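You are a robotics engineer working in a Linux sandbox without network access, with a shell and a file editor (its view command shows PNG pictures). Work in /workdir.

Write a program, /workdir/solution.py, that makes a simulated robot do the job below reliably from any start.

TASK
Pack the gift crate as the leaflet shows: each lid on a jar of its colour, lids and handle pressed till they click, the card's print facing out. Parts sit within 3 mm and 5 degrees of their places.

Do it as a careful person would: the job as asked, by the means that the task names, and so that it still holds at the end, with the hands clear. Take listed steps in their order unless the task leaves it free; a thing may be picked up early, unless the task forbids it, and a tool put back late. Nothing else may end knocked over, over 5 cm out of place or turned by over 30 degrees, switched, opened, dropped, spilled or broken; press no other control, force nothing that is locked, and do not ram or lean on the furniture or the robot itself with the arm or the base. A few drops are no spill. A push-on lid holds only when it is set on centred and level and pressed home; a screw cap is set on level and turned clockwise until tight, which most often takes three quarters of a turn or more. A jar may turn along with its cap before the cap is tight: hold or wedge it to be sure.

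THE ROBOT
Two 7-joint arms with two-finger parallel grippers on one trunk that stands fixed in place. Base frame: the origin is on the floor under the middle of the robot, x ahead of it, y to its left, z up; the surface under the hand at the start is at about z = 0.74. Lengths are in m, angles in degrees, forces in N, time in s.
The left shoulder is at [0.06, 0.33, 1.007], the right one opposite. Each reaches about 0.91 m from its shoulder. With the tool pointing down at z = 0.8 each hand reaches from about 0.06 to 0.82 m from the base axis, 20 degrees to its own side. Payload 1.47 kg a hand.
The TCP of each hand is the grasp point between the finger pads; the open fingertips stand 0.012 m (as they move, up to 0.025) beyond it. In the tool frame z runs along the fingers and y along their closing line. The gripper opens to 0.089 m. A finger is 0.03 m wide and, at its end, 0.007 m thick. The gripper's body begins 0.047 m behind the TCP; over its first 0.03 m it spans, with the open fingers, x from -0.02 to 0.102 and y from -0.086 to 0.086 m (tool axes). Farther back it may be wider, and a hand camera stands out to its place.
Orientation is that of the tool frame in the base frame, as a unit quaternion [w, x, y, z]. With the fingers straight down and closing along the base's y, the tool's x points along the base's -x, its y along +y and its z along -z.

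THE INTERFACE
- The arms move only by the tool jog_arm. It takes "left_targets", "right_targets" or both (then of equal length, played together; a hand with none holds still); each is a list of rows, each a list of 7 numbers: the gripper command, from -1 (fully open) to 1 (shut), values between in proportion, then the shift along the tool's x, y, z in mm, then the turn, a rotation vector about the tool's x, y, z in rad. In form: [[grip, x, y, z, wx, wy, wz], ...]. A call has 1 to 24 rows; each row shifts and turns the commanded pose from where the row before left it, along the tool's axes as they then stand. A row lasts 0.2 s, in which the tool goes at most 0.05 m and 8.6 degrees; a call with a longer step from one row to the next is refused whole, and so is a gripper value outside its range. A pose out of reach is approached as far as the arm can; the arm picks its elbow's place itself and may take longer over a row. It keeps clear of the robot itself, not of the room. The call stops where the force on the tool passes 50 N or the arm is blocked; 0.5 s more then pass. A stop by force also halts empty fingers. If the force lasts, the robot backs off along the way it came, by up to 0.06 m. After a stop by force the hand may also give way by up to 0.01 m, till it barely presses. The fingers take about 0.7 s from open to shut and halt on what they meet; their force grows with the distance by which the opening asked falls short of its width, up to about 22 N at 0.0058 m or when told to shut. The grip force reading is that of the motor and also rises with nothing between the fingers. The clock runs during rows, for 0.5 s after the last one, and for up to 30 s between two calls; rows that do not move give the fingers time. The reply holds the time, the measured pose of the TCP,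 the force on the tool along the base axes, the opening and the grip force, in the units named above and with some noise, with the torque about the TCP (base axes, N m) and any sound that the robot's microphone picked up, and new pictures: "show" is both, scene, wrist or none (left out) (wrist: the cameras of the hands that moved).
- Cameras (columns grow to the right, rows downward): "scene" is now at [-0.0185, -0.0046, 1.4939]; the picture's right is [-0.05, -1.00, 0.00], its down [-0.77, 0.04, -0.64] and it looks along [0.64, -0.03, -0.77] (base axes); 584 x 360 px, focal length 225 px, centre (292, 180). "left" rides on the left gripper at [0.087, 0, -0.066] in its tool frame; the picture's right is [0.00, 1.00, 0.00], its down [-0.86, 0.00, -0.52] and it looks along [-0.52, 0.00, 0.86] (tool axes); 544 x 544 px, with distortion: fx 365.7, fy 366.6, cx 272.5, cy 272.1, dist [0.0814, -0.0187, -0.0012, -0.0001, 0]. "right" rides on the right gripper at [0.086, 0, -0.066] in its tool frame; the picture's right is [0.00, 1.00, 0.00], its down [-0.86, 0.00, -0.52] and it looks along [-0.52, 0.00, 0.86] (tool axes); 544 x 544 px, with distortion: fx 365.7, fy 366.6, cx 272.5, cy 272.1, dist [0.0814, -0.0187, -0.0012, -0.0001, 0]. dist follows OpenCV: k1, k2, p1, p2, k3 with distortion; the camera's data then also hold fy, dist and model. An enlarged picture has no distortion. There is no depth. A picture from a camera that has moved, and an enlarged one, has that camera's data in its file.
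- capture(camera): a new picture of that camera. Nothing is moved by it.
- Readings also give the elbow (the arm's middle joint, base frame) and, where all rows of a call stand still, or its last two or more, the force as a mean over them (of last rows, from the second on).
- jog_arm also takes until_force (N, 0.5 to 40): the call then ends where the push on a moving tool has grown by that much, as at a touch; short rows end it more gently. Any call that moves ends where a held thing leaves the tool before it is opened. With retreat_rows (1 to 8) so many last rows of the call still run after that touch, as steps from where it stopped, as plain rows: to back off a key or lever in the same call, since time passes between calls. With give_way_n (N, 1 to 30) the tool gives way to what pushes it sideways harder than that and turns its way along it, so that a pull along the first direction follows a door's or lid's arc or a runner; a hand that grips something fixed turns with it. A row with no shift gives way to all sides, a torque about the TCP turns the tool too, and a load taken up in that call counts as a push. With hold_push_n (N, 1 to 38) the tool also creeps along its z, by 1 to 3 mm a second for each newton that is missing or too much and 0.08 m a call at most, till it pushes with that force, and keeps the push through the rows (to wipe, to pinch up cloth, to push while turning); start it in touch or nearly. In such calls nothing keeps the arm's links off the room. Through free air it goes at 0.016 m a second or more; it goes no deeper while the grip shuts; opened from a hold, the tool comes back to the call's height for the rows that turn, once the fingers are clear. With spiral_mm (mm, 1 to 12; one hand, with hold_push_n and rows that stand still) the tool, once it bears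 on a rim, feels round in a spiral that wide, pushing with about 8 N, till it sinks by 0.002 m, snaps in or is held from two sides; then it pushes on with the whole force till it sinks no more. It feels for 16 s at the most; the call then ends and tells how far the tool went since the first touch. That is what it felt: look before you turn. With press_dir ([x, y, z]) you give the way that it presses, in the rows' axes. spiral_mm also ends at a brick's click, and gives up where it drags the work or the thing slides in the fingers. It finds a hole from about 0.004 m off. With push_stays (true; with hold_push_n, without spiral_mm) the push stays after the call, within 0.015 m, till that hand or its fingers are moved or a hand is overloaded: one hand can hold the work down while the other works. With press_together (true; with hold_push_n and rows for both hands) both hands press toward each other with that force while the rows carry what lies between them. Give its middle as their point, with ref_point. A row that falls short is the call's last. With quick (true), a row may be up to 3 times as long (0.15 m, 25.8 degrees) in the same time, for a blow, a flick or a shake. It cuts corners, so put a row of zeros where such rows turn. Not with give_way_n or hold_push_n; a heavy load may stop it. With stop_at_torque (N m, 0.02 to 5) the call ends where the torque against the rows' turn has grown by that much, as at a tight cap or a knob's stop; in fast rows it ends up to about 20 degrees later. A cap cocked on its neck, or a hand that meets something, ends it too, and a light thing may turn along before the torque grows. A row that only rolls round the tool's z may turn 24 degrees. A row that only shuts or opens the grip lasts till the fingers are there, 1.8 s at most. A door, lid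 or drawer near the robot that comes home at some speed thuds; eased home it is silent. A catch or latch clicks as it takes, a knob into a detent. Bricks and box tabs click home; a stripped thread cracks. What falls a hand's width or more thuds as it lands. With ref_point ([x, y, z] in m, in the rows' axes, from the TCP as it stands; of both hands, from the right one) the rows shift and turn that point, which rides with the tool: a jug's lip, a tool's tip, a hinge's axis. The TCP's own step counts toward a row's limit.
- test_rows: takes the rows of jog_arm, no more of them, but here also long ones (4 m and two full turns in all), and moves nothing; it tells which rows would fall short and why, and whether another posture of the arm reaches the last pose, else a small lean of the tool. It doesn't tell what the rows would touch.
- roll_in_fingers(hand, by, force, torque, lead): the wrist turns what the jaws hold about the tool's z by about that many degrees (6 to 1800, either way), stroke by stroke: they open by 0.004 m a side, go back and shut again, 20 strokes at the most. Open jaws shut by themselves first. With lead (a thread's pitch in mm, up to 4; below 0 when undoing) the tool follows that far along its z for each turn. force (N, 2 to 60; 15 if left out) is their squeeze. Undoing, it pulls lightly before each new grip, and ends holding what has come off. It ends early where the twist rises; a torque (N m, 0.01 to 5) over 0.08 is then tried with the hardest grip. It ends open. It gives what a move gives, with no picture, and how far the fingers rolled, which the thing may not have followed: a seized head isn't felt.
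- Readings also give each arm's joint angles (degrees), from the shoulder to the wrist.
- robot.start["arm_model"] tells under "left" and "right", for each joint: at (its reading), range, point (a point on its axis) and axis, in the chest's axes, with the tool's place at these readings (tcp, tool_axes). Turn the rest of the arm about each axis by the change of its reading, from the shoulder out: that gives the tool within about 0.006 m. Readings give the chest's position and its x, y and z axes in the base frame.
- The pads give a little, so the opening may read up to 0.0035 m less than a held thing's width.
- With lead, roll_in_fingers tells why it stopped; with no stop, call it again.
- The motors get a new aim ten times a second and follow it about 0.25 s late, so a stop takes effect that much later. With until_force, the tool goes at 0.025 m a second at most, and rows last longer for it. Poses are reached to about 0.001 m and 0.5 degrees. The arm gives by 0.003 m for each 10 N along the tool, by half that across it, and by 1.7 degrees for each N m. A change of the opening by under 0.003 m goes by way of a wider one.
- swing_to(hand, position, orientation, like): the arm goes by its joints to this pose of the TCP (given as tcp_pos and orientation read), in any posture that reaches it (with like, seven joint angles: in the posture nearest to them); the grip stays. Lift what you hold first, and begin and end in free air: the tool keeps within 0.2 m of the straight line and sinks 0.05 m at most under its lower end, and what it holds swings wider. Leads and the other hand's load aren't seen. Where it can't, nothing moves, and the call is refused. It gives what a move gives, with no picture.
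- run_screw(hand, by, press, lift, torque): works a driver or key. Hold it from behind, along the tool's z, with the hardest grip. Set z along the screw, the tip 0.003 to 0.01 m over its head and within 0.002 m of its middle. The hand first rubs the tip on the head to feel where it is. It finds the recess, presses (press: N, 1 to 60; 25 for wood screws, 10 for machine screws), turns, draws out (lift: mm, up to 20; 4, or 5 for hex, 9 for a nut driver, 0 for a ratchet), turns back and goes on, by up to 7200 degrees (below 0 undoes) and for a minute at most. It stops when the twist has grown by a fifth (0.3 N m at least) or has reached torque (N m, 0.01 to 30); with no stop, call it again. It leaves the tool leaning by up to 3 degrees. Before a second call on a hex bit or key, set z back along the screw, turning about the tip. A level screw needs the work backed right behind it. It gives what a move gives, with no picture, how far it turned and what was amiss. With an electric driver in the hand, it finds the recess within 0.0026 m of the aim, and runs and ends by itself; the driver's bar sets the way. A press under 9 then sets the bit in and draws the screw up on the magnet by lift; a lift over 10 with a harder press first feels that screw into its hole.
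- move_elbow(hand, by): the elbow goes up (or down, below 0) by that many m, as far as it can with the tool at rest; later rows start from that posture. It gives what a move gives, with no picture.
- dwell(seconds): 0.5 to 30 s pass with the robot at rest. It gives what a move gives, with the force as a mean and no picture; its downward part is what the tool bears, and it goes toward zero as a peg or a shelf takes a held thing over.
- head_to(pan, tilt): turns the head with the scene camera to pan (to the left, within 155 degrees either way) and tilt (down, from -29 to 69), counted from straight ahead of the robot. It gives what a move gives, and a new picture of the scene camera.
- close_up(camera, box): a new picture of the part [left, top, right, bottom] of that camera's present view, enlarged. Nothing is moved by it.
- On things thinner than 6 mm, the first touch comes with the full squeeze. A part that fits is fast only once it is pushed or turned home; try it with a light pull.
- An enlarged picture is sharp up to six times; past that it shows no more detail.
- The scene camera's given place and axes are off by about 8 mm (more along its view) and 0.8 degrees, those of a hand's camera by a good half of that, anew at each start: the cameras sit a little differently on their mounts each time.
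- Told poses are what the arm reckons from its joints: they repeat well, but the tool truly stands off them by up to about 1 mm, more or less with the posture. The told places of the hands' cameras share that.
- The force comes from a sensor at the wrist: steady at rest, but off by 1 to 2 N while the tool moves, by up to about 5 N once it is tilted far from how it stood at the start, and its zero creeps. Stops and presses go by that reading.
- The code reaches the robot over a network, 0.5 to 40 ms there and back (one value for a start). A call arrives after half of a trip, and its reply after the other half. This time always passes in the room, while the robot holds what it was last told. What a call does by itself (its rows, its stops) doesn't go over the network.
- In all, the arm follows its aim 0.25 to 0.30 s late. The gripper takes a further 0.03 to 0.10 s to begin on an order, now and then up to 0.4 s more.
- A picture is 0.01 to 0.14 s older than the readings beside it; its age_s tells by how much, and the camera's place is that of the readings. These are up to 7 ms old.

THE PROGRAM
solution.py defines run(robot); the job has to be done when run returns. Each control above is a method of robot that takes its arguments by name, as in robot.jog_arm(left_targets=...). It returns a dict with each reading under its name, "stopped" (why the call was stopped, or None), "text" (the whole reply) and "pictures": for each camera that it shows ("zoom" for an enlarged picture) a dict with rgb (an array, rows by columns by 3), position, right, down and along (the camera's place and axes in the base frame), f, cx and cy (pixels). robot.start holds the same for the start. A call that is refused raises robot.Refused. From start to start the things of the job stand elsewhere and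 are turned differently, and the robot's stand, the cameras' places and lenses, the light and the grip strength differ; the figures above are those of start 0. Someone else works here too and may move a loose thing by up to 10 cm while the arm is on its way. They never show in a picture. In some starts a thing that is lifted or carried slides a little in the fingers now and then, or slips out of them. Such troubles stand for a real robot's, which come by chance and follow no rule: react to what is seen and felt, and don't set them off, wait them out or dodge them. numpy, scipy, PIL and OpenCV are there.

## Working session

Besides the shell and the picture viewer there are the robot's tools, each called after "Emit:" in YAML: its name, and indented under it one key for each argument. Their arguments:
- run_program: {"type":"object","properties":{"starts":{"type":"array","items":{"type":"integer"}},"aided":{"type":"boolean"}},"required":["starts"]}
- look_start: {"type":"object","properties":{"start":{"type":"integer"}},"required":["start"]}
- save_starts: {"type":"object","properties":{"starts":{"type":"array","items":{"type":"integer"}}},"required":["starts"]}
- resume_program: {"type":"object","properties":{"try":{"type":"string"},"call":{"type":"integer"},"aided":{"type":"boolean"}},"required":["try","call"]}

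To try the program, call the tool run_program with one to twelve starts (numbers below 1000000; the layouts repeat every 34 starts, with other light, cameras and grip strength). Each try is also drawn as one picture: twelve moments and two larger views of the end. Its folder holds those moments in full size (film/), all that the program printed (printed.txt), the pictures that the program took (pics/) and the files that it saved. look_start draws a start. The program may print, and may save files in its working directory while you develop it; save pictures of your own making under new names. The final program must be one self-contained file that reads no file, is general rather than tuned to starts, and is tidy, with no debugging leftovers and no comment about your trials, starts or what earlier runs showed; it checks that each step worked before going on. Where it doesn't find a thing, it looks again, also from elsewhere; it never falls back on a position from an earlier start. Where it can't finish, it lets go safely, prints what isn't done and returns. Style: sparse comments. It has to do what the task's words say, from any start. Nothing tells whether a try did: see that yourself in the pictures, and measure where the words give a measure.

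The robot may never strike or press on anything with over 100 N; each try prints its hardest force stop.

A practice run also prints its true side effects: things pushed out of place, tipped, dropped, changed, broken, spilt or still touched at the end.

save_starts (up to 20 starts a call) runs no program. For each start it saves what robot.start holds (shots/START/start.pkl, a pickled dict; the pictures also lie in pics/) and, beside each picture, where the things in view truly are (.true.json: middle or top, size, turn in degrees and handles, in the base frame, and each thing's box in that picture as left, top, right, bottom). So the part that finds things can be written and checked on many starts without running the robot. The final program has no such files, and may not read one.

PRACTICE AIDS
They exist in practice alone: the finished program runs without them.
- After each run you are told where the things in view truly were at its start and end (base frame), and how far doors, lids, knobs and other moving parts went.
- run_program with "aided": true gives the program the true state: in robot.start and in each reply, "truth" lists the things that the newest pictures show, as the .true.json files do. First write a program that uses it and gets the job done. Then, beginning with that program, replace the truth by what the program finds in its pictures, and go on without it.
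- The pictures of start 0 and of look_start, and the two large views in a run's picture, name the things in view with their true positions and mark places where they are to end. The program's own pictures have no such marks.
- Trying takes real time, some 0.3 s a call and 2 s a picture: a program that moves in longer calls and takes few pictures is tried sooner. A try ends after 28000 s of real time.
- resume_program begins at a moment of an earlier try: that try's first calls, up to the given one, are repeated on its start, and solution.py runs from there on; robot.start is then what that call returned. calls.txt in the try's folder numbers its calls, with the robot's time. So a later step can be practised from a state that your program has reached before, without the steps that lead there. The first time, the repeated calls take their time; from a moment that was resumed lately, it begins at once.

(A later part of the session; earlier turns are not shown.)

```bash
cd /workdir/dev; cat p6_find.py p6_hunt.py p8_bench.py
```

```text
# ---------------------------------------------------------------- finding things

CELL = 0.004
IN_FINGERS = freedom((4, 0.3, 4), (0.3, 6, 0.1))
LIKELY = {JAR: 0.35, LID: 0.55}
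PLAN = np.stack(np.meshgrid(np.arange(TABLE_EDGE, 1.0, CELL), np.arange(-0.76, 0.7, CELL), [TABLE], indexing="ij"), -1)[:, :, 0]


def patches(view, pixels, height, half, spins=(0,), count=3, least=0.15):
    """Poses on the table where a rectangle at that height is best filled with the marked pixels."""
    points = (PLAN + [0, 0, height]).astype(np.float32)
    mask = (view.read(pixels, points) & view.shows(points)).astype(np.float32)
    offsets = np.stack(np.meshgrid(*[span(np.hypot(*half) + 0.02, CELL)] * 2, indexing="ij"), -1)
    scores = []
    for spin in spins:
        out = (np.abs(offsets @ turn("z", spin)[:2, :2]) - half).max(-1)
        kernel = (out < 0) - 0.5 * ((out > 0.008) & (out < 0.016))
        scores.append(cv2.filter2D(mask, -1, kernel / (out < 0).sum(), borderType=cv2.BORDER_CONSTANT))
    best, which, poses = np.max(scores, 0), np.argmax(scores, 0), []
    while len(poses) < count and best.max() > least:
        at = np.unravel_index(best.argmax(), best.shape)
        poses.append(frame(PLAN[at]) @ turn("z", spins[which[at]]))
        best[np.linalg.norm(PLAN - PLAN[at], axis=2) < 1.5 * min(half)] = 0
    return poses


def locate(shape, T, views, others, reach, spin=0, free=STANDING):
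    """Searches round T and refines; returns the pose and the share of its outline that was found."""
    step = np.degrees(1.5 * min(view.pixel_size(T[:3, 3]) for view in views) / max(s.half.max() for s in shape.solids))
    T = search(shape, T, views, others, reach, reach, 0, span(spin, step))[0]
    T, share, count = fit(shape, T, views, others, free)
    return T, share * min(1, count / 24)


def track(shape, T, views, others, reach=0.004):
    """Like locate, for a thing that has most likely stayed where it was."""
    kept, share, count = fit(shape, T, views, others)
    found = locate(shape, T, views, others, reach, 0 if shape.side else 1)
    return max((kept, share * min(1, count / 24)), found, key=lambda f: f[1] + 0.03 * (f[0] is kept))


def find_in_fingers(shape, grip, tool, view):
    """The tool's pose in the axes of a held part, which may have slid or turned between the pads; None if in doubt."""
    pads = shift(z=0.012)
    held, start = Turned(shape, inverse(grip @ pads)), tool @ pads
    if len(held.outline(start, view)[0]) < (50 if shape is JAR else 24):
        return None
    guesses = [start] + [search(held, start @ turn("y", tilt), [view], (), *reach)[0]
                         for tilt in (0, 3, -3, 6, -6, 10, -10, 16, -16, 24, -24) for reach in ((0.005, 0, 0.008), (0.018, 0, 0.036))]
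    T, share, _ = max((fit(held, T, [view], (), IN_FINGERS) for T in guesses),
                      key=lambda f: f[2] * (f[1] - 0.55) - np.dot(apart(f[0], start), (300, 1)))
    far = np.greater(apart(T, start), (0.005, 3)).any()
    note("load", shape.name, share, (inverse(start) @ T)[:3, 3] * 1000, apart(T, start)[1])
    return grip @ pads @ inverse(T) @ tool if share > (0.78 if far and shape is JAR else 0.6) else None


def find_fingers(tool, opening, view):
    """Where the other hand's fingertips are, as this camera sees them."""
    y, tip = opening * 500 + 7, fingertip(opening) * 1000
    lines = [polyline((-15, k * y, tip - 14), (-15, k * y, tip), (15, k * y, tip), (15, k * y, tip - 14), spacing=1.5,
                      facing=(0, k, 0)) for k in BOTH]
    shape = Shape("fingertips", [], lines)
    T, share, _ = fit(shape, search(shape, tool, [view], (), 0.005, 0, 0.005)[0], [view], (), freedom((3, 0.1, 3), 0.1))
    return T if share > 0.6 else tool


def paint_score(shape, colour, T, view, others, reach=0.0):
    """The place near T where a jar or lid suits the colours best, how well, and how much of it is in sight."""
    shifts = np.stack(np.meshgrid(span(reach, 0.002), span(reach, 0.002), [0]), -1).reshape(-1, 1, 3)

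    def share(lines, name, default):
        lines, total = shape.visible(lines, T, view, others)
        found = view.coloured(name, apply(T, lines[:, :3]) + shifts).mean(1) if len(lines) > 3 else default
        return found + np.zeros(len(shifts)), len(lines) / max(total, 12)

    score, in_sight = share(shape.paint, colour, 0)
    score -= 0.7 * share(shape.bare, colour, 0)[0]
    if shape is JAR:
        score *= np.minimum(1, 0.5 + share(STICKS, "sticks", 0.3)[0])
    near = score >= score.max() - 0.02
    return frame(shifts[near].mean(0)[0]) @ T, score.max(), in_sight


def judge(shape, colour, T, view, others, ground):
    """The jar or lid that may stand near T; its quality is 0 where the view cannot tell."""
    for reach in (0.02, 0.006):
        T, score, _ = paint_score(shape, colour, ground(T), view, others, reach)
        if score < 0.25:
            return Part(shape, T, colour, 0)
    T, share = locate(shape, ground(T), [view], others, 0.006)
    _, score, in_sight = paint_score(shape, colour, T, view, others)
    sunk = clearance(apply(T, circle(20, 18 if shape is JAR else 11, 0, 12)[:, :3]), others) < 0
    quality = 0 if sunk or in_sight < 0.25 else score * share * min(1, 0.6 + in_sight)
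    return Part(shape, frame(T[:3, 3]), colour, quality, view.pixel_size(T[:3, 3]) / max(in_sight, 0.1))


def gap(a, b):
    return np.linalg.norm((a.middle - b.middle)[:2])


def spot(view, others, ground):
    """The jars and lids that a view shows whole, the surest first."""
    guesses = []
    for colour in COLOURS:
        for T in patches(view, view.masks[colour], 0.012, (0.02, 0.02), count=14, least=0.1):
            toward = unit((view.eye - T[:3, 3]) * [1, 1, 0])
            slope = np.linalg.norm((view.eye - T[:3, 3])[:2]) / (view.eye[2] - TABLE)
            guesses += [(LID, colour, T), (JAR, colour, frame(toward * (0.017 * slope - 0.02)) @ T)]
    found = []
    for part, guess in sorted(((judge(*g, view, others, ground), g) for g in guesses), key=lambda j: -j[0].quality):
        if part.quality > 0 and all(gap(part, p) > 0.045 for p in found):
            nearby = [s for p in found for s in p.solids if gap(part, p) < 0.2]
            part = judge(*guess, view, others + nearby, ground) if nearby else part
            if part.quality > LIKELY[part.shape]:
                found.append(part)
    room = np.vstack([circle(22, z, 0, 12) for z in (10, 75)])[:, :3]
    return [p for p in found if view.shows(apply(p.pose, room)).mean() > 0.85]


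def holder_contrast(crate, views):
    """How the card holder's spot stands out from the same line beside it; middling where it is hidden."""
    def colour(view, y, z, *ends):
        points = apply(crate, np.vstack([polyline((a, y, z), (b, y, z), spacing=2) for a, b in ends])[:, :3])
        seen = view.read(view.rgb, points[view.shows(points, CRATE.at(crate)[2:], 0)])
        return np.log(np.median(seen, axis=0) + 4) if len(seen) > 7 else np.full(3, np.nan)

    contrasts = [np.linalg.norm(colour(view, *line, (54, 70), (-70, -54)) - colour(view, *line, (-40, 40)))
                 for view in views for line in ((-71, 25), (-75, 25), (-77, 20))]
    return np.nanmean([0.35] + contrasts)


def brownness(shape, T, view):
    """How much of the top edge of a wooden part shows its colour."""
    top = shape.solids[0]
    points = apply(T @ top.pose, np.linspace([-0.9, 0, 1], [0.9, 0, 1], 40) * top.half)
    points = points[view.shows(points)]
    return (view.coloured("brown", points) | view.coloured("wood", points)).mean() if len(points) > 4 else 0


def lettering(T, view, others=()):
    """The shares of ink on the card's face toward the view: in its lower, middle and upper third."""
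    x, z = np.meshgrid(span(0.03, 0.001), span(0.019, 0.001))
    points = apply(T, np.stack([x, 0 * x, z + 0.028], -1))
    ink = cv2.morphologyEx(np.log(view.read(view.smooth, points)[..., 1]), cv2.MORPH_BLACKHAT, np.ones((9, 3))) > 0.06
    seen = view.shows(points, others)
    return (ink & seen).reshape(3, -1).sum(1) / np.maximum(seen.reshape(3, -1).sum(1), 100)


def hollow(T, view, others=()):
    """How much darker a lid's underside is along its wall than on its rim and in its middle."""
    rings = [apply(T, circle(radius, 0)[:, :3]) for radius in (25, 22, 8)]
    rim, wall, middle = (np.log(view.read(view.smooth, ring).max(-1)) for ring in rings)
    return ((np.minimum(rim, middle) - wall - 0.07) * view.shows(rings[1], others)).mean()


def right_way_round(shape, T, views, others):
    """How well the slots, the hollow or the print bear out a pose; above 0 if they do."""
    merit = 0
    for view in views:
        _, front, up = unit(apply(inverse(T), view.eye))
        if shape is CARD and abs(front) > 0.3 and view.shows(apply(T, shape.skin), others).mean() > 0.5:
            ink = lettering(T, view, others)
            merit += 50 * (ink[2] - ink[0]) - 10 * front if ink.mean() > 0.12 else 10 * front
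        elif shape is LID and abs(up) > 0.5:
            merit += 100 * (hollow(T, view, others) if up < 0 else -hollow(T @ UPSIDE_DOWN, view, others))
        elif shape.marks:
            marks = match(Shape("marks", shape.solids, shape.marks), T, view, others, 1)
            merit += (np.abs(marks.errors(T)) < 1).sum() - 0.4 * marks.sought
    return merit


# ---------------------------------------------------------------- finding a part that has fallen

def coats(shape, colour):
    """The solids of a part, each with the colours that it may show."""
    if shape is JAR:
        return [(drum(26, (12, 47)), [colour]), (drum(17, (52, 80)), ["sticks"])]
    return [(s, {LID: [colour], CARD: ["brown", "sticks", "lettered"]}.get(shape, ["brown"])) for s in shape.solids]


def stray_colour(view, colours, things):
    """For each pixel: 1 where it has a colour that no known thing accounts for, down to -1 where it surely has not."""
    mask = np.any([view.masks[colour] for colour in colours], axis=0)
    size = int(0.085 * (view.focal[0] * -view.pose[2, 2] / (view.eye[2] - TABLE)))
    stray = mask & (cv2.morphologyEx(mask.astype(np.uint8), cv2.MORPH_OPEN, np.ones((size, size))) == 0)
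    weights = np.where(stray, 1, -0.8).astype(np.float32)
    for thing in things:
        covered = view.covered(thing.solids)
        alike = thing.shape is LEAFLET or mask[covered].sum() > 0.25 * covered.sum()
        weights[covered & (alike | ~stray)] = -0.1
    weights[stray & ~view.on_table] = -0.1
    weights[view.covered(view.body)] = weights[[0, -1]] = weights[:, [0, -1]] = 0
    return weights


class Hunt:
    """The search for a part in views from several sides, first by its colour, then by its edges."""

    def __init__(self, part, views, things):
        self.part, self.shape, self.views = part, part.shape, views
        self.others = [s for thing in things for s in thing.solids]
        self.rng = np.random.default_rng(0)
        solids = coats(part.shape, part.colour)
        self.hub = solids[0][0].pose
        self.stride = np.r_[1, 1, 1, 1.2 / np.abs(self.shape.skin - self.hub[:3, 3]).max(0)[[2, 0, 0]].clip(0.025)]
        self.layers = []
        for solid, colours in solids:
            points, areas = solid.at(inverse(self.hub)).facets(0.011)
            wall = (areas[:, 2] == 0) | (part.shape is not JAR)
            self.layers.append((points[wall], areas[wall], [stray_colour(view, colours, things) for view in views]))

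    def covering(self, R, hubs):
        """How much stray colour (square metres) the part covers in each of many poses."""
        total = 0
        for points, areas, maps in self.layers:
            placed = (points @ R.transpose(0, 2, 1) + hubs[:, None]).astype(np.float32)
            total -= 0.3 * np.maximum(0, TABLE - placed[..., 2].min(1))
            for view, weights in zip(self.views, maps):
                toward = np.einsum("nij,ni->nj", R, unit(view.eye - hubs))
                total += (np.maximum(toward @ areas.T, 0) * view.read(weights, placed)).sum(1)
        return total

    def guesses(self, count=500):
        """Poses round the part's last one that cover much stray colour; they get fewer and better."""
        rng = self.rng
        spots = [*self.part.middle[:2], TABLE] + rng.uniform((-0.2, -0.2, 0), (0.2, 0.2, 0.135), (300000, 3))
        votes = sum(view.read(weights, spots) for view, weights in zip(self.views, self.layers[0][2]))
        hubs = spots[np.argsort(-votes - rng.random(len(spots)))[:count]]
        resting = np.c_[rng.choice((0, 0, 90, -90, 180), count), np.zeros(count), rng.uniform(0, 360, count)]
        R = Rotation.from_euler("xyz", resting + rng.choice((1, 30), (count, 1)) * rng.normal(size=(count, 3)), True).as_matrix()
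        best = self.covering(R, hubs)
        for sizes in np.geomspace(0.02, 0.003, 600).reshape(4, -1):
            for size in sizes:
                steps = size * self.stride * rng.standard_t(2, (count, 6)) * rng.random((count, 1)) * (rng.random((count, 6)) < 0.4)
                tried = R @ Rotation.from_rotvec(steps[:, 3:]).as_matrix(), hubs + np.einsum("nij,nj->ni", R, steps[:, :3])
                score = self.covering(*tried)
                better = score > best
                R[better], hubs[better], best[better] = tried[0][better], tried[1][better], score[better]
            fittest = np.tile(np.argsort(-best)[:count // 2], 2)
            R, hubs, best = R[fittest], hubs[fittest], best[fittest]
            yield from (frame(hubs[i], R[i]) for i in range(0, count // 2, 5))

    def refined(self, hub, reach=4):
        """Merit, the hub's pose and the share of the outline found, after a fit to the edges."""
        reaches = [r for r in (14, 8, 4, 2.5, 1.5) if r <= reach]
        T, share, count = fit(self.shape, hub @ inverse(self.hub), self.views, self.others, freedom(5, 5), reaches)
        hub, free = T @ self.hub, clearance(apply(T, [*self.shape.skin, self.hub[:3, 3]]), self.others) > -0.006
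        area = self.covering(hub[None, :3, :3], hub[None, :3, 3])[0]
        return free * max(area, 0) * count * max(share - 0.3, 0) ** 2, hub, share * min(1, count / 80)

    def result(self):
        """The part's pose and the share of its outline that bears it out."""
        shape, fits = self.shape, [self.refined(hub) for hub in self.guesses()]
        for _, hub, _ in sorted(fits, key=lambda f: -f[0])[:8]:
            fits += [self.refined(hub @ turn("x", 180)), self.refined(hub, 8), self.refined(hub, 14)]
        for size in np.geomspace(0.006, 0.001, 100):
            fits.sort(key=lambda f: -f[0])
            nudge = twist(size * self.stride * self.rng.normal(size=6))
            fits.append(self.refined(fits[self.rng.integers(5)][1] @ nudge, self.rng.choice((4, 8, 14))))
        merit, hub, share = max(fits, key=lambda f: f[0])
        T = max((hub @ inverse(self.hub) @ flip for flip in shape.flips[:1 if shape in (JAR, HANDLE) else 4]),
                key=lambda T: right_way_round(shape, T, self.views, self.others) + T[2, 2] - apart(T, self.part.pose)[1] / 90)
        return T, share * (merit > 0 and hub[0, 3] > TABLE_EDGE)


# ---------------------------------------------------------------- what is known of the table

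KIT = {(LONG, ""): 1, (SHORT, ""): 2, (HANDLE, ""): 1, (CARD, ""): 1, **dict.fromkeys(itertools.product((JAR, LID), COLOURS), 2)}


def level(T, z=TABLE):
    return shift(T[0, 3], T[1, 3], z) @ turn("z", heading(T))


class Bench:
    """The things on the table. A part in the crate has a place there and moves with it."""

    def __init__(self, arms):
        self.arms, self.crate = arms, None
        self.furniture, self.trays, self.parts = [], [], []

    def solids(self, *without):
        return [s for thing in self.things + self.trays + self.furniture[1:] if thing not in without for s in thing.solids]

    @property
    def things(self):
        """What can hide a part or be mistaken for it."""
        return [self.crate, *self.furniture[:1], *self.parts]

    def screens(self, *without):
        return [s for thing in self.things if thing not in without for s in thing.solids]

    def ground(self, T):
        on_tray = any((np.abs(apply(inverse(t.pose), T[:3, 3])[:2]) < t.shape.solids[0].half[:2]).all() for t in self.trays)
        return level(T, TABLE + TRAY_FLOOR * on_tray)

    def loose(self, *shapes):
        return [p for p in self.parts if p.place is None and p.shape in shapes]

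    @property
    def standing(self):
        return [p for p in self.loose(JAR, LID) if not p.astray]

    def move_crate(self, pose):
        self.crate.pose = pose
        for part in self.parts:
            if part.place is not None:
                part.pose = pose @ part.place

    @property
    def packed(self):
        return [p for p in self.parts if p.place is not None]

    def crate_shape(self):
        """The crate with what is in it; the lids help to find it where they hide its rim."""
        lines = CRATE.lines + [moved(p.place, LID.lines[0][::2]) for p in self.packed if p.shape is LID]
        return Shape("packed crate", CRATE.solids + [s for p in self.packed for s in p.shape.at(p.place)], lines)

    def find_crate(self, view):
        """Finds the crate anywhere in a picture from the head, up to half a turn."""
        guesses = patches(view, view.masks["wood"], 0.03, (0.105, 0.073), range(0, 180, 6), 2)
        found = [locate(CRATE, T, [view], (), 0.02, 8, freedom((10, 10, 8), (0.5, 0.5, 10))) for T in guesses]
        T, share = max(found, key=lambda f: f[1], default=(None, 0))
        if share < 0.6:
            raise Trouble("the crate was not found")
        self.crate = Part(CRATE, level(T))

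    def follow_crate(self, view):
        """Follows the crate in a picture from the head if it has been moved further than a hand's camera searches."""
        shape, pose = self.crate_shape(), self.crate.pose
        near = locate(shape, pose, [view], self.screens(self.crate, *self.packed), 0.008, 2)
        T, share = locate(shape, pose, [view], (), 0.12, 40) if near[1] < 0.7 else near
        if share > near[1] and np.greater(apart(T, pose), (0.012, 3)).any():
            self.move_crate(T)

    def find_furniture(self, view):
        T = fit(LEAFLET, search(LEAFLET, shift(0.82, -0.05, TABLE), [view], (), 0.12, 0.25, 0, span(4, 2))[0], [view])[0]
        self.furniture = [Part(LEAFLET, T), Part(WALL, frame(T[:3, 3]))]
        guesses = patches(view, view.masks["blue"], 0.008, (0.14, 0.125), range(-45, 46, 5), 3)
        found = sorted((locate(TRAY, T, [view], (), 0.008, 5) for T in guesses), key=lambda f: -f[1])[:2]
        if len(found) < 2 or found[1][1] < 0.3:
            raise Trouble("the trays were not found")
        self.trays = [Part(shape, T) for shape, (T, _) in zip(TRAYS, sorted(found, key=lambda f: -f[0][1, 3]))]

    def find_clipped(self, tray, clips, view=None):
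        """Lists the parts that stand in a tray's clips; with a view, only those that it bears out."""
        self.parts = [p for p in self.parts if p.shape not in dict(clips)]
        if view:
            solids, lines = [s for shape, T in clips for s in shape.at(T)], [moved(T, np.vstack(shape.lines)) for shape, T in clips]
            tray.pose = locate(Shape("clipped parts", solids, lines), tray.pose, [view], self.screens(), 0.03, 2)[0]
        self.parts += [Part(shape, tray.pose @ T, clipped=True) for shape, T in clips
                       if not view or brownness(shape, tray.pose @ T, view) > 0.2]

    def keep(self, sightings):
        """Makes the likeliest sightings the list of standing jars and lids."""
        self.parts = [p for p in self.parts if p not in self.standing]
        for part in sorted(sightings, key=lambda p: -p.quality):
            if self.lacks(part.shape, part.colour) and all(gap(part, p) > 0.045 for p in self.loose(JAR, LID)):
                same = [p for p in sightings if str(p) == str(part) and gap(part, p) < 0.025]
                self.parts.append(replace(min(same, key=lambda p: p.blur / p.quality), quality=part.quality))

    def update(self, view):
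        """Follows loose jars and lids that have been moved into the view."""
        for seen in spot(view, self.screens(*self.standing), self.ground):
            known = min(self.standing, key=lambda p: gap(p, seen), default=None)
            if known and gap(known, seen) < 0.012:
                known.pose = seen.pose if seen.blur < known.blur and str(seen) == str(known) else known.pose
            elif seen.quality > 0.6:
                twins = [p for p in self.standing if str(p) == str(seen) and gap(p, seen) < 0.12]
                gone = [p for p in twins if paint_score(p.shape, p.colour, p.pose, view, self.screens(p), 0.006)[1] < 0.4]
                if gone:
                    min(gone, key=lambda p: gap(p, seen)).pose = seen.pose
                    note("moved", seen, seen.pose[:2, 3] * 1000)

    def clues(self, shape, colour, views, lost):
        """Where a missing part may lie: where one like it was lost, or where its colour shows without a reason."""
        poses = [p.pose for p in lost[::-1] if p.shape is shape and p.colour == colour][:1]
        for view in views:
            stray = stray_colour(view, coats(shape, colour)[0][1], self.things) > 0
            for T in patches(view, stray, 0.015, (0.02, 0.02), count=1, least=0.3):
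                if all(apart(T, U)[0] > 0.15 for U in poses):
                    poses.append(T)
        return poses[:4]

    def add_found(self, part):
        grounded = self.ground(part.pose)
        part.astray = not (part.shape.side and part.pose[2, 2] > 0.994 and abs(part.pose[2, 3] - grounded[2, 3]) < 0.003)
        part.pose = part.pose if part.astray else grounded
        self.parts.append(part)

    def lacks(self, shape, colour=""):
        known = self.parts + [arm.load for arm in self.arms if arm.load]
        return sum(p.shape is shape and p.colour == colour for p in known) < KIT[shape, colour]

    def missing(self):
        return [kind for kind in KIT if self.lacks(*kind)]
```

```bash
cd /workdir/dev; cat p7_plan.py
```

```text
# ---------------------------------------------------------------- ways to hold the parts

@dataclass(eq=False)
class Grip:
    """The tool's pose in a part's axes, the width between the pads, and how much the grip is disliked."""
    pose: np.ndarray
    width: float
    cost: float = 0.0
    slack: float = 0.016
    leans: tuple = (0,)     # at which the fingers may come to a plate; shutting them straightens it
    gentle: bool = False
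    rough: bool = False     # it leaves in doubt how the part sits

    @property
    def approach(self):
        return self.width + self.slack

    @property
    def release(self):
        return self.width + (0.018 if self.rough else 0.009 if self.width > 0.01 else 0.007)

    def at(self, T):
        return replace(self, pose=T @ self.pose)


@dataclass
class Handling:
    grips: list
    rescue: list        # grips for a part that has fallen over
    spins: tuple        # turns about its upright that leave the part the same
    rise_out: float     # straight lift out of its spot
    rise_in: float      # straight descent into its place
    entry: float        # height over its place at which it first meets it
    caught: float       # height under which it has surely gone in
    touch: float = LIGHT_TOUCH
    press: tuple = ()
    clicks: bool = False


def grip_at(point, inset, width, tilt, yaw=0):
    """The tool's pose with the point (mm) between the pads, inset mm behind their tips."""
    return tool_pose(np.divide(point, 1000), yaw, tilt) @ shift(z=inset / 1000 - fingertip(width))


def low_grip(x, height, width, tilt, yaw=0):
    """The tool's pose with the pads' lowest corner at that height."""
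    slant = np.radians(abs(tilt))
    from_corner = min(15, 2.5 / max(np.sin(slant), 0.01))
    pose = grip_at((x, 0, height + from_corner * np.sin(slant)), 0, width, tilt, yaw)
    return pose @ shift(x=np.sign(tilt) * (15 - from_corner) / 1000)


def mirrored(*values):
    return sorted({*values, *(-value for value in values)}, key=abs)


def top_grips(height, width, offsets, yaws=(0,), leans=mirrored(0, 3.5, 7)):
    return [Grip(grip_at((k * offset, 0, height), 0, width, tilt, yaw), width, (tilt / 14) ** 2 + cost, leans=leans)
            for offset, cost in offsets for k in BOTH[:1 + (offset > 0)] for tilt in span(30, 10) for yaw in yaws]


def pinches(shape, offsets):
    """Grips on the faces of a plate that leans, stands on its head or has little room."""
    _, half_width, half_height = shape.solids[0].half
    kinds = (13, 0.016, (0, 8, 16, 25), 0), (13, 0.026, (35, 45), 0), (7, 0.008, (0, 8, 16), DETOUR)
    return [Grip(flip @ grip_at((x, 0, 2000 * half_height - depth), 0, 2 * half_width, tilt), 2 * half_width,
                 DETOUR + cost + (tilt / 14) ** 2 + abs(x) / 30, slack, mirrored(*leans))
            for flip in shape.flips[:None if shape is CARD else 2] for depth, slack, leans, cost in kinds
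            for x in mirrored(*offsets) for tilt in mirrored(0, 15, 30)]


def flat_grips(shape, offsets, rolls=(0, 14, 28)):
    """Grips from edge to edge on a plate or bar that lies on its side, level or sloping."""
    body, grips = shape.solids[0], []
    faces = BOTH[:1 + (shape is CARD)]
    for face, roll, yaw, x, tilt in itertools.product(faces, mirrored(*rolls), HALF_TURNS, mirrored(*offsets), mirrored(0, 10, 20)):
        lying = turn("x", 90 * face + roll)
        _, across, up = np.abs(lying[:3, :3]) @ body.half
        pose = body.pose @ lying @ shift(z=-up) @ low_grip(x, max(0.5, 1000 * body.half[1] - 5), 2 * across, tilt, yaw)
        grips.append(Grip(pose, 2 * across, DETOUR + (tilt / 8) ** 2 + abs(roll) / 3, 0.011, gentle=shape is CARD, rough=roll != 0))
    return grips


def jar_grips(height, tilts):
    return [Grip(grip_at((0, 0, height), 11, 0.0515, k * tilt), 0.0515, min(tilt / 10, 6) ** 2) for tilt in tilts for k in BOTH]


def lid_grips(tilts, cost=0):
    return [Grip(low_grip(0, 1.7, 0.0525, k * tilt), 0.0525, cost + (tilt / 8) ** 2) for tilt in tilts for k in BOTH]


DETOUR, LAYING = 9, 50
HALF_TURNS, ANY_SPIN = (0, 180), tuple(np.arange(0, 360, 7.5))
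TILTS = range(0, 50, 7)
FEELERS = ((0, 0), (0, 0), (1.5, 0), (-1.5, 0), (0, 1.5), (0, -1.5), (3, 0), (-3, 0))
HANDLING = {
    LONG: Handling(top_grips(24, 0.004, ((12, 0), (55, 2))),
                   flat_grips(LONG, (0, 15, 42, 62, 80)) + pinches(LONG, (12, 55, 72, 86)), HALF_TURNS,
                   rise_out=0.02, rise_in=0.05, entry=0.041, caught=0.025, touch=4, press=(7,)),
    SHORT: Handling(top_grips(24, 0.004, ((26, 0), (38, 1))),
                    flat_grips(SHORT, (0, 20, 35, 48)) + pinches(SHORT, (22, 40, 55)), HALF_TURNS,
                    rise_out=0.02, rise_in=0.05, entry=0.041, caught=0.018, touch=4, press=(7,)),
    CARD: Handling(top_grips(48, 0.003, ((0, 0), (32, 0.5)), HALF_TURNS),
                   flat_grips(CARD, (0, 15, 28)) + pinches(CARD, (0, 30)), (0,),
                   rise_out=0.02, rise_in=0.06, entry=0.008, caught=0.005),
    HANDLE: Handling(top_grips(100, 0.018, ((0, 0), (55, 3)), leans=(0,)), flat_grips(HANDLE, (0, 50), (0, 20)), HALF_TURNS,
                     rise_out=0.03, rise_in=0.06, entry=0.032, caught=0.022, touch=8, press=(12, 20, 28), clicks=True),
    JAR: Handling(jar_grips(61, TILTS), jar_grips(50, (45, 55, 65)) + jar_grips(22, (80, 90, 105, 120, 135)), ANY_SPIN,
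                  rise_out=0.04, rise_in=0.095, entry=0.041, caught=0.012),
    LID: Handling(lid_grips(TILTS), [grip.at(UPSIDE_DOWN) for grip in lid_grips(TILTS[:5], DETOUR)], ANY_SPIN,
                  rise_out=0.012, rise_in=0.03, entry=0.009, caught=0.005, press=(8, 12), clicks=True)}


# ---------------------------------------------------------------- planning

NO_WAY = np.inf, None
CRUISE = TABLE + 0.12
MEETING = shift(0.44, 0, 1.02)


@dataclass
class Pick:
    arm: Arm
    grip: Grip
    pose: np.ndarray


def slant(T):
    """The fingers' angle from straight down."""
    return np.degrees(np.arccos(np.clip(-T[2, 2], -1, 1)))


def strain(arm, T, rise=0.0, spare=0.005):
    """How near a pose, and the way straight up from it, come to the arm's limits."""
    stretch, roll = arm.posture(T)
    if any(np.less(apart(T, barred), (0.02, 12)).all() for barred in arm.barred):
        return np.inf
    stretch = max(stretch, arm.posture(shift(z=rise) @ T)[0])
    if not (STRETCH[0] < stretch < STRETCH[1] - spare and abs(roll) < ROLL_LIMIT - 2000 * spare):
        return np.inf
    return max(0, stretch - 0.615) / 0.015 + (roll / 130) ** 4 + abs(roll - arm.posture(arm.aim)[1]) / 300


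def easiest(arm, poses, rise, points, solids, spare=0.005):
    """Of tool poses with their costs, the one that is best in reach and has the clearest way down to it."""
    best = NO_WAY
    for cost, T in sorted(((cost + strain(arm, T, rise, spare), T) for cost, T in poses), key=lambda option: option[0]):
        room = 0.012 * (apply(T, points[points[:, 2] < -0.045])[:, 2].min() > TABLE + 0.01)
        for lift in np.arange(0, 0.13, 0.02):
            if room < 0.0015 or cost + 0.012 / room - 1 >= best[0]:
                break
            room = clearance(apply(arm.drawn_in(shift(z=lift) @ T), points), solids, room)
        else:
            if room >= 0.0015:
                best = min(best, (cost + 0.012 / room - 1, T), key=lambda option: option[0])
    return best


def above(solids, part):
    """The solids that stand higher than a part's underside and near it."""
    near = np.array([*part.pose[:2, 3], part.foot]) + [[-0.35, -0.35, 0.001], [0.35, 0.35, 1]]
    return [s for s in solids if (s.bounds[1] > near[0]).all() and (s.bounds[0] < near[1]).all()]


def taking(arm, part, grip, solids):
    way, pivot = HANDLING[part.shape], frame(apply(grip.pose, (0, 0, fingertip(grip.width) - 0.006)))
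    poses = [(abs(lean) / 2, part.pose @ turn("z", spin) @ pivot @ turn("x", lean) @ inverse(pivot) @ grip.pose)
             for spin in way.spins for lean in grip.leans]
    points = hand_points(grip.approach if part.place is None else grip.release, grip.width)
    if part.astray:
        poses = [(cost + (slant(T) / 10) ** 2 + (T[2, 1] / 0.15) ** 2, T) for cost, T in poses
                 if slant(T) < 55 and (points @ T[2, :3]).min() + T[2, 3] > part.foot - 0.0005]
    return easiest(arm, poses, way.rise_out, points, solids)


def putting(arm, shape, pose, grip, solids, spare=0.005):
    way = HANDLING[shape]
    poses = [(0, pose @ turn("z", spin) @ grip.pose) for spin in way.spins if slant(pose @ grip.pose) < 70]
    points = hand_points(grip.release, grip.width)
    return easiest(arm, poses, way.rise_in, points, above(solids, Part(shape, pose)), spare)


def endings_of(arm, shape, goal, solids):
    """The cost of setting a part on its place with each of its grips."""
    return {grip: grip.cost + putting(arm, shape, goal, grip, solids)[0] for grip in HANDLING[shape].grips if grip.cost < DETOUR}


def meeting(giver, taker, given, taken):
    """Cost and pose of a part between the hands, such that each wrist is on its own side."""
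    wrists = [apply(grip.pose, (0, 0, -0.247)) for grip in (given, taken)]
    y = unit(wrists[0] - wrists[1]) * giver.sign
    x = unit(np.cross(y, given.pose[:3, 1] if abs(y @ given.pose[:3, 1]) < 0.5 else given.pose[:3, 0]))
    axes = frame((given.pose[:3, 3] + taken.pose[:3, 3]) / 2, np.c_[x, y, np.cross(x, y)])
    options = [NO_WAY]
    for pose in (MEETING @ turn("y", angle) @ inverse(axes) for angle in range(0, 360, 15)):
        hands = [(giver, pose @ given.pose), (taker, pose @ taken.pose)]
        if all(slant(T) < 100 for _, T in hands):
            options.append((sum(strain(arm, T) + (slant(T) / 90) ** 2 + abs(T[0, 2] - 0.2) for arm, T in hands), pose))
    return min(options, key=lambda option: option[0])


def handover(giver, taker, shape, grip, endings):
    """Cost, the part's pose and the taker's grip for passing a part from hand to hand."""
    way, best = HANDLING[shape], NO_WAY
    hand = hand_solids(grip.pose, grip.approach) + hand_solids(grip.pose, grip.width)
    for other, cost in sorted(((g, min(cost, g.cost + 3 * DETOUR)) for g, cost in endings.items()), key=lambda e: e[1]):
        for taken in (other.at(turn("z", spin)) for spin in way.spins if spin % 90 == 0 and cost < best[0]):
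            points = apply(taken.pose, hand_points(taken.approach, taken.width))
            room = min(clearance(points, hand), clearance(points[np.linalg.norm(points, axis=1) > 0.17], hand, 0.09) / 3)
            if room > 0.006 and cost + 0.03 / room < best[0]:
                effort, pose = meeting(giver, taker, grip, taken)
                best = min(best, (cost + 0.03 / room + effort, (pose, taken)), key=lambda option: option[0])
    return best


def can_stop_over(shape, grip):
    return bool(shape.side) and slant(grip.pose) < 70


def plan_pick(arms, part, goal, solids):
    """The way to take a part that gets it to the goal most easily, with its cost."""
    way, best, near = HANDLING[part.shape], NO_WAY, above(solids, part)
    endings = {arm: endings_of(arm, part.shape, goal, solids) for arm in arms}
    last = min(cost for arm in arms for cost in endings[arm].values())
    grips = way.grips + sorted(way.rescue * part.astray, key=lambda grip: (grip.rough, grip.cost))
    for direct, grip, (arm, other) in itertools.product((True, False), grips, (arms, arms[::-1])):
        rest = endings[arm].get(grip, np.inf) if direct else grip.cost + DETOUR + last + LAYING * grip.rough
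        if rest < best[0]:
            cost, T = taking(arm, part, grip, near)
            if not (direct or grip.rough or can_stop_over(part.shape, grip)) and cost + rest < best[0]:
                passing = handover(arm, other, part.shape, grip, endings[other])[0] - last
                rest += min(passing, LAYING) if part.astray else passing
            if cost + rest < best[0]:
                best = cost + rest, Pick(arm, grip, T)
    return best


def plan_drag(arms, part, solids):
    """The arm, its pose on top of the part, and the way that gives the part more room and brings it nearer."""
    body, skin, points = part.solids[0], apply(part.pose, part.shape.skin), hand_points(0)
    line = body.pose[:3, 3] + np.outer(np.arange(0, 0.07, 0.0005), (0, 0, 1))
    top = line[body.distance(line) <= 0][-1]
    walls = [s for s in solids if s.bounds[1][2] > skin[:, 2].max() + 0.003]
    poses = [(tilt / 20, frame(top) @ low_grip(0, 0, 0, k * tilt, yaw))
             for yaw in range(0, 360, 30) for tilt in (0, 15, 30, 45) for k in BOTH]

    def merit(option):
        arm, way = option
        far = max(0, np.linalg.norm((top + way - arm.shoulder)[:2]) - 0.62)
        return max(clearance(skin + way, above(solids, part)), 0) - far

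    ways = [apply(turn("z", angle), (length, 0, 0)) for angle in range(0, 360, 15) for length in (0.025, 0.04)]
    ways = [way for way in ways if all(clearance(skin + f * way, walls) > min(0, clearance(skin, walls)) for f in (0.3, 0.6, 1))]
    for arm, way in sorted(itertools.product(arms, ways), key=merit, reverse=True):
        reached = [(cost, T) for cost, T in poses if strain(arm, frame(way) @ T) < np.inf]
        T = easiest(arm, reached, 0.01, points, solids + [s.at(frame(-way)) for s in walls])[1]
        if T is not None:
            return arm, T, way
    return None


def free_spots(arm, toward, solids):
    """Poses on the table with room for the load; roomy ones on the way come first."""
    half = arm.load.shape.solids[0].half[0]
    xs = np.arange(TABLE_EDGE + 0.04 + half, 0.66, 0.02)
    spots = np.stack(np.meshgrid(xs, np.arange(-0.44, 0.38, 0.02), [TABLE]), -1).reshape(-1, 3)
    ends = span(half - 0.02, 0.02)[:, None, None] * [1, 0, 0] + [0, 0, 0.01]
    room = np.min([s.distance(spots + ends).min(0) for s in solids], axis=0)
    merit = np.minimum(room, 0.09) - 0.1 * np.linalg.norm(spots - (toward[:3, 3] + arm.shoulder) / 2, axis=1)
    return [frame(spots[i]) for i in np.argsort(-merit) if room[i] > 0.045][:120:4]


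def plan_stopover(arms, arm, goal, solids):
    """A free spot from where the load goes most easily to the goal."""
    shape, best = arm.load.shape, NO_WAY
    for T in free_spots(arm, goal, solids):
        cost = putting(arm, shape, T, arm.grip, solids)[0]
        if cost < min(best[0], 2 * DETOUR):
            best = min(best, (cost + plan_pick(arms, Part(shape, T), goal, solids)[0], T), key=lambda option: option[0])
        if best[0] < DETOUR:
            break
    if best[1] is None:
        raise Trouble(f"there is no room to put the {arm.load} down")
    return best[1]


def plan_laying(arm, solids):
    """The tool's pose with its load resting on a free spot, whichever way up it is in the fingers."""
    ways_up = [turn(axis, angle) @ arm.grip.pose for axis in "xy" for angle in (90, -90, 180)]
    hand = arm.grip.pose if slant(arm.grip.pose) < 50 else min(ways_up, key=slant)
    skin = apply(hand @ inverse(arm.grip.pose), arm.load.shape.skin)
    hand = frame(-np.r_[skin.mean(0)[:2], apply(hand, arm.points)[:, 2].min()]) @ hand
    poses = [(i / 3 + abs(np.sin(np.radians(yaw))) * 3, spot @ turn("z", yaw) @ hand)
             for i, spot in enumerate(free_spots(arm, MEETING, solids)) for yaw in range(0, 360, 45)]
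    T = easiest(arm, poses, 0.05, arm.points, solids)[1]
    return shift(z=TABLE - apply(arm.aim, arm.points)[:, 2].min()) @ arm.aim if T is None else T


def threading(arm, T):
    """Poses that slide the card down the crate's wall into its holder, one corner first; T is the last of all."""
    along_toward_up_tilt = ((-3, -2.5, 41, 5), (-3, -2.5, 19, 5), (-3, 1.5, 18, 5), (-3, 1.5, 10, 5),
                            (1.8, 1.2, 10, 5), (1.8, 1, 9.5, 2.5), (1.8, 0.8, 9, 0), (0, 0, 7, 0))
    home, grip = T @ inverse(arm.grip.pose), arm.grip.pose
    ways = [[home @ frame(np.array([k * (40 + u), v, z]) / 1000) @ turn("y", k * tilt) @ shift(-0.04 * k) @ grip
             for u, v, z, tilt in along_toward_up_tilt] for k in BOTH]
    return min(ways, key=lambda poses: arm.posture(poses[0])[0])


def hover(arm, T, solids):
    """The lowest pose over T from which the hand can travel."""
    points = arm.points
    for lift in max(0, CRUISE - apply(T, points)[:, 2].min()) + np.arange(0, 0.25, 0.015):
        pose = arm.drawn_in(shift(z=lift) @ T)
        if clearance(apply(pose, points), solids) > 0.02:
            return pose
    raise Trouble("there is no room for the hand")


def route(arm, goal, solids):
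    """Poses up, across and down to the goal; the wrist turns the way round that its last joint allows."""
    def across(a, b, extra, step):
        return [arm.drawn_in(T) for T in between(a, b, extra, step)]

    def jump(extra):
        return np.abs(np.diff([arm.posture(T)[1] for T in [arm.aim] + across(arm.aim, goal, extra, 0.045)])).max()

    extra, points = min((0, 360, -360), key=lambda extra: (jump(extra) > 90, abs(extra))), arm.points
    for floor in min(arm.aim[2, 3], goal[2, 3]) + np.arange(0, 0.3, 0.02):
        a, b = (arm.drawn_in(shift(z=max(0, floor - T[2, 3])) @ T) for T in (arm.aim, goal))
        if all(clearance(apply(T, points), solids, 0.02) > 0.018 for T in across(a, b, extra, 0.015)[1:]):
            return between(arm.aim, a) + across(a, b, extra, 0.045) + between(b, goal)
    raise Trouble("there is no free way for the hand")


def gaze(arm, target, yaw, tilt, distance):
    """The tool's pose with its camera aimed at the target."""
    mount = arm.camera.mount
    return tool_pose(target, yaw, tilt) @ frame(rotation=mount[:3, :3]) @ shift(z=-distance) @ inverse(mount)


def viewpoint(arm, target, roll, distance, solids):
    """A tool pose from which the hand's camera looks at the target; with roll 0 it is on the far side."""
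    x, y, _ = target - arm.shoulder
    yaw = np.degrees(np.arctan2(y, x)) + arm.sign * (180 - roll)
    poses = [hover(arm, gaze(arm, target, yaw, tilt, distance), solids) for tilt in (0, 10, -10, 20, -20, 30, -30, 40, 50, 60)]

    def squint(T):
        x, y, z = apply(inverse(T @ arm.camera.mount), target)
        return max(np.hypot(x, y) / z, 0.1) + (abs(arm.posture(T)[1]) > ROLL_LIMIT - 10)

    return min(poses, key=squint)
```

```bash
cd /workdir/dev; sed -n 1,330p p9_task.py
```

```text
# ---------------------------------------------------------------- moving and looking

TABLE_AREA = (0.27, 0.97), (-0.66, 0.46)
TILES = list(itertools.product(((0.27, 0.64), (0.53, 0.97)), ((-0.70, -0.05), (-0.17, 0.50))))
NOOKS = [(0.62, -0.55), (0.80, -0.10), (0.84, -0.38), (0.84, 0.25), (0.62, 0.02), (0.42, -0.35), (0.42, 0.30), (0.42, -0.02)]


class Scout:
    """Takes the hands about over the table and keeps track of what is on it."""

    def __init__(self, robot):
        readings = dict(robot.start)
        self.robot, self.arms = robot, [Arm(robot, side, readings) for side in ("left", "right")]
        for arm in self.arms:
            arm.camera = Camera(arm.side, inverse(arm.pose) @ told_pose(robot.start["pictures"][arm.side]))
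        self.bench, self.head, self.overview = Bench(self.arms), Camera("scene"), None
        self.lost = []

    def other(self, arm):
        return self.arms[arm is self.arms[0]]

    def nearest_arm(self, point):
        return min(self.arms, key=lambda arm: np.linalg.norm(arm.shoulder[:2] - point[:2]) + bool(arm.load))

    def rise(self, arm):
        arm.follow(arm.column(hover(arm, arm.aim, self.bench.solids()), 0.02))

    def park(self, *arms):
        for arm in arms or self.arms:
            if apart(arm.pose, arm.rest)[0] > 0.02:
                if self.bench.crate:
                    self.rise(arm)
                    arm.follow(route(arm, arm.rest, self.bench.solids()))
                if not arm.load:
                    arm.swing(arm.rest)

    def travel(self, arm, T, alone=True):
        """Takes the hand to a pose over T, or as near as it reaches."""
        if alone:
            self.park(self.other(arm))
        solids = self.bench.solids()
        stopped = arm.follow(route(arm, hover(arm, T, solids), solids))
        if stopped not in (None, FELL_SHORT):
            raise Trouble(f"the {arm.side} arm stopped on its way: {stopped}")

    def look(self, arm, wide=True):
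        """A picture from the hand; it also tells how a jar or lid sits in the fingers."""
        if wide and not arm.load:
            arm.open_to(MAX_OPENING)
        arm.note(self.robot.dwell(seconds=0.5))
        picture = arm.note(self.robot.capture(camera=arm.side))["pictures"][arm.side]
        view = View(arm.camera, picture, [s.at(arm.pose) for s in finger_solids(arm.opening)], arm.pose)
        if arm.load:
            if arm.load.shape.side:
                self.measure_load(arm, arm.pose, view)
            view.body += arm.load.shape.at(arm.load_pose)
        return view

    def look_at(self, arm, target, roll=20, distance=0.40):
        self.travel(arm, viewpoint(arm, np.array(target), roll, distance, self.bench.solids()))
        return self.look(arm)

    def zoom(self, x, y):
        """An enlarged picture of a stretch of the table."""
        uv = self.overview.project(np.array(list(itertools.product(x, y, (TABLE, TABLE + 0.09)))))
        box = np.clip([uv.min(0), uv.max(0)], 0, self.overview.size).astype(int).ravel().tolist()
        return View(self.head, self.robot.close_up(camera="scene", box=box)["pictures"]["zoom"])

    def get_bearings(self, pan):
        """Finds the crate and what stands round it, and calibrates the three cameras on it."""
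        bench = self.bench
        self.park()
        self.overview = View(Camera("scene"), self.robot.head_to(pan=pan, tilt=52.0)["pictures"]["scene"])
        whole = self.zoom(*TABLE_AREA)
        bench.find_crate(whole)
        bench.find_furniture(whole)
        for tray, clips in zip(bench.trays, CLIPS):
            bench.find_clipped(tray, clips)
        seen = []
        for arm in self.arms[::-1]:
            views = [self.look_at(arm, bench.crate.pose[:3, 3] + [0, 0, 0.04], roll, distance)
                     for roll, distance in ((130, 0.30), (75, 0.22), (0, 0.26), (-85, 0.24))]
            bench.crate.pose = calibrate(arm.camera, views, bench.crate.pose)
            seen += views
        bench.crate.pose = max((bench.crate.pose @ turn("z", k) for k in (0, 180)), key=lambda T: holder_contrast(T, seen))
        near = search(CRATE, bench.crate.pose, [whole], (), 0.03, 0.03, 0, span(3, 1))[0]
        adjust(self.head, [], [sighting(CRATE, near, whole)], bench.crate.pose, np.zeros(6))
        bench.find_furniture(whole)

    def look_at_clips(self, tray, clips):
        view = self.look_at(self.nearest_arm(tray.pose[:3, 3]), apply(tray.pose, (0.07, 0, 0)))
        self.bench.find_clipped(tray, clips, view)
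        return view

    def survey(self, views=()):
        """Looks for all loose parts: from the head, then with the hands until none is missing or in doubt."""
        bench, sightings = self.bench, []

        def take_in(view):
            sightings.extend(spot(view, bench.screens(*bench.standing), bench.ground))
            bench.keep(sightings)

        self.park()
        views = [*(self.zoom(*tile) for tile in TILES), *views]
        for view in views:
            take_in(view)
        for part in [p for p in bench.standing if p.quality < 0.5]:
            view = self.look_at(self.nearest_arm(part.pose[:3, 3]), part.pose[:3, 3], 0, 0.30)
            sightings[:] = [p for p in sightings if gap(p, part) > 0.025 or not view.shows(p.pose[None, :3, 3]).all()]
            take_in(view)
        for nook in NOOKS:
            if bench.missing():
                views.append(self.look_at(self.nearest_arm(nook), (*nook, TABLE), 0, 0.34))
                take_in(views[-1])
        for shape, colour in bench.missing():
            for T in bench.clues(shape, colour, views, self.lost):
                if bench.lacks(shape, colour):
                    self.hunt(Part(shape, T, colour))

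    def hunt(self, part):
        """Looks from three sides for a part that may lie in any way round its last pose."""
        for distance, enough in ((0.33, 0.72), (0.26, 0.68), (0.23, 0.6)):
            target = np.array([*part.middle[:2], TABLE + 0.03])
            views = [self.look_at(self.nearest_arm(target), target, roll, distance + 0.09 * (part.shape is HANDLE))
                     for roll in (-110, 0, 110)]
            T, share = Hunt(part, views, self.bench.things).result()
            note("hunt", part, share, apply(T, part.shape.middle) * 1000, np.degrees(np.arccos(T[2, 2])))
            part = Part(part.shape, T, part.colour)
            if share < 0.3 or share > enough and np.linalg.norm((part.middle - target)[:2]) < 0.1:
                break
        if share > enough:
            self.bench.add_found(part)

    def get_ready(self):
        for pan in (-6.0, -20.0, 8.0):
            try:
                self.get_bearings(pan)
                self.survey([self.look_at_clips(tray, clips) for tray, clips in zip(self.bench.trays, CLIPS)])
                return
            except (Trouble, self.robot.Refused) as trouble:
                print(f"Looking again: {trouble}.")
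        raise Trouble("the things of the job were not found")

    def look_again(self, lost):
        """After a trouble: anything may have been moved."""
        for arm in self.arms:
            if not arm.load and arm.command > 0.99:
                arm.open_to(arm.grip.release if arm.grip else 0.01)
        self.park()
        self.bench.follow_crate(self.zoom(*TABLE_AREA))
        if lost:
            self.hunt(lost)
        if not any(arm.load for arm in self.arms):
            self.survey()

    def confirm(self, part, view):
        """Measures a loose part from close by, if the view shows enough of it."""
        shape, others = part.shape, self.bench.screens(part)
        if len(shape.outline(part.pose, view, others)[0]) < 30:
            return
        if part.astray:
            T, share = part.pose, fit(shape, part.pose, [view], others, freedom(1, 1))[1]
            found = share > 0.45
        elif shape.side:
            T, share = locate(shape, part.pose, [view], others, 0.008, free=freedom((10, 10, 1.5), 0.02))
            found = share > 0.65 or share > 0.5 and paint_score(shape, part.colour, T, view, others)[1] > 0.1
            T = frame((*T[:2, 3], max(T[2, 3], self.bench.ground(T)[2, 3])), part.pose[:3, :3])
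        else:
            T = search(shape, part.pose, [view], others, 0, 0.004, 0, span(1, 0.5))[0]
            T, share, _ = fit(shape, T, [view], others, freedom((0.5, 10, 0.1), (0.02, 0.02, 10)))
            found = share > 0.5 and brownness(shape, T, view) > 0.2
        note("confirm", part, share, (T - part.pose)[:2, 3] * 1000)
        if not found or shape is LID and right_way_round(shape, T, [view], others) < 0:
            raise Lost(part, "is not where it was")
        part.pose = T

    def measure_crate(self, views):
        bench = self.bench
        shape, others = bench.crate_shape(), bench.screens(bench.crate, *bench.packed)
        T, share = track(shape, bench.crate.pose, views, others)
        if share < 0.85:
            T, share = max((T, share), locate(shape, T, views, others, 0.016, 4), key=lambda f: f[1] + 0.08 * (f[0] is T))
        note("crate", share, (T - bench.crate.pose)[:2, 3] * 1000)
        if share < 0.55:
            raise Trouble("the crate is not where it was")
        bench.move_crate(T)

    def measure_load(self, arm, tool, view, least=(0, 0)):
        pose = find_in_fingers(arm.load.shape, arm.grip.pose, tool, view)
        if pose is not None and np.greater(apart(pose, arm.grip.pose), least).any():
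            arm.grip = replace(arm.grip, pose=pose)

    def show_load(self, arm):
        """Holds a part up to the other hand's camera, which sees it from the side."""
        other, spot = self.other(arm), shift(y=0.1 * arm.sign, z=-0.09) @ MEETING
        self.travel(arm, min((spot @ turn("z", k) @ arm.grip.pose for k in HALF_TURNS), key=lambda T: strain(arm, T)))
        self.travel(other, gaze(other, arm.load_pose[:3, 3] + [0, 0, 0.06], -90 * other.sign, -25, 0.32), alone=False)
        view = self.look(other)
        tool = find_fingers(arm.pose, arm.opening, view)
        view.body += hand_solids(tool, arm.opening)
        self.measure_load(arm, tool, view, least=(0.0035, 1.2))
        shape, T = arm.load.shape, tool @ inverse(arm.grip.pose)
        flip = shape.flips[3 if shape is CARD else 2]
        if right_way_round(shape, T @ flip, [view], ()) > max(right_way_round(shape, T, [view], ()), 0) + 6:
            note("flipped", shape.name)
            arm.grip = arm.grip.at(flip)


# ---------------------------------------------------------------- the job

ON_JAR = shift(z=0.076)
CHECKS = {JAR: ([JAR], 0.002), LID: ([LID], 0.0016), CARD: ([LID, HANDLE, CARD], 0.0025)}
TRIES = 10


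@dataclass(eq=False)
class Place:
    """Where the leaflet puts a part, in the crate's axes; the card holder is on the crate's -y side."""
    shape: Shape
    pose: np.ndarray
    colour: str = ""
    under: "Place" = None
    part: Part = None

    def __str__(self):
        return f"{self.colour} {self.shape.name}".strip()


def leaflet_steps():
    jars = [Place(JAR, shift(u, v, 0.007), colour) for colour, u in zip(COLOURS, (-0.064, 0, 0.064)) for v in (-0.032, 0.032)]
    return [[Place(LONG, shift(z=0.007))],
            [Place(SHORT, shift(0.032 * k, 0, 0.007) @ ACROSS) for k in BOTH],
            jars,
            [Place(LID, jar.pose @ ON_JAR, jar.colour, jar) for jar in jars],
            [Place(HANDLE, shift(z=0.0158))],
            [Place(CARD, shift(0, -0.0711, 0.012))]]


def vacant(places):
    return [p for p in places if not p.part]


class Packer(Scout):
    def __init__(self, robot):
        super().__init__(robot)
        self.steps = leaflet_steps()
        self.places = sum(self.steps, [])

    def goal(self, place):
        return place.under.part.pose @ ON_JAR if place.under else self.bench.crate.pose @ place.pose

    def settle_in(self, place, pose):
        """Notes where a packed part is; a lid takes its jar along."""
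        place.part.pose, place.part.place = pose, inverse(self.bench.crate.pose) @ pose
        if place.under:
            self.settle_in(place.under, pose @ inverse(ON_JAR))

    def measure_packed(self, place, views):
        """Returns whether the part is there."""
        T, share = track(place.shape, place.part.pose, views, self.bench.screens(place.part))
        if share > 0.5:
            self.settle_in(place, T)
        note("packed", place, share)
        return share > 0.3

    def fetch(self, part, goal, pick):
        """Picks a part up, after a look at it from above and another from close by."""
        self.travel(pick.arm, pick.pose)
        view = self.look(pick.arm)
        if not view.shows(part.middle[None]).all():
            view = self.look_at(pick.arm, part.middle, distance=0.25)
        self.bench.update(view)
        self.confirm(part, view)
        pick = plan_pick(self.arms, part, goal, self.bench.solids(part))[1]
        if not pick:
            raise Trouble(f"the {part} cannot be reached")
        arm, hold = pick.arm, inverse(part.pose) @ pick.pose
        self.travel(arm, pick.pose)
        self.reach_down(part, pick, HANDLING[part.shape].rise_out + 0.005)
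        if not part.clipped:
            self.confirm(part, self.look(arm, wide=False))
        pick.pose = part.pose @ hold
        self.reach_down(part, pick)
        if not self.take(part, pick):
            raise Lost(part, "was not between the fingers")
        self.bench.parts.remove(part)
        arm.lift(HANDLING[part.shape].rise_out, 0.008)
        self.rise(arm)
        return arm

    def reach_down(self, part, pick, height=0.0):
        """Brings the fingers to that height over their grip."""
        arm, T = pick.arm, shift(z=height) @ pick.pose
        arm.open_to(pick.grip.approach if part.place is None else pick.grip.release)
        arm.move_over(T)
        if arm.lower(T):
            raise Lost(part, "could not be reached with the fingers") if part.place is None else Trouble("the fingers met something")
        arm.settle(T)

    def take(self, part, pick):
        """Shuts the fingers; returns whether the part is between them."""
        arm, grip = pick.arm, pick.grip
        off = inverse(pick.pose) @ arm.pose
        arm.open_to(grip.width - 0.002 if grip.gentle else 0)
        note("take", part, (arm.opening - grip.width) * 1000)
        if abs(arm.opening - grip.width) > (0.009 if grip.rough else 0.0014 if grip.gentle else 0.0022):
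            arm.open_to(grip.approach)
            return False
        arm.load, part.clipped, part.astray = part, False, False
        arm.grip = replace(grip, pose=grip.pose @ twist(np.r_[off[:3, 3], rotvec(off)] * [1, 0, 1, 0, 1, 0]))
        return True

    def drag(self, part):
        """Draws a fallen part with the shut fingers toward a spot where it can be gripped."""
        plan = plan_drag(self.arms, part, self.bench.solids(part))
        if plan:
            arm, T, way = plan
            note("drag", part, T[:3, 3] * 1000, way * 1000, slant(T))
            arm.open_to(0)
            self.travel(arm, T)
            arm.move_over(T)
            if not arm.lower(shift(z=0.006) @ T):
                arm.lower(shift(z=-0.004) @ T, LIGHT_TOUCH, 0.001)
                arm.rub(way)
            part.pose = frame(way) @ part.pose
            raise Lost(part, "had to be dragged")

    def let_go(self, arm, pose):
```

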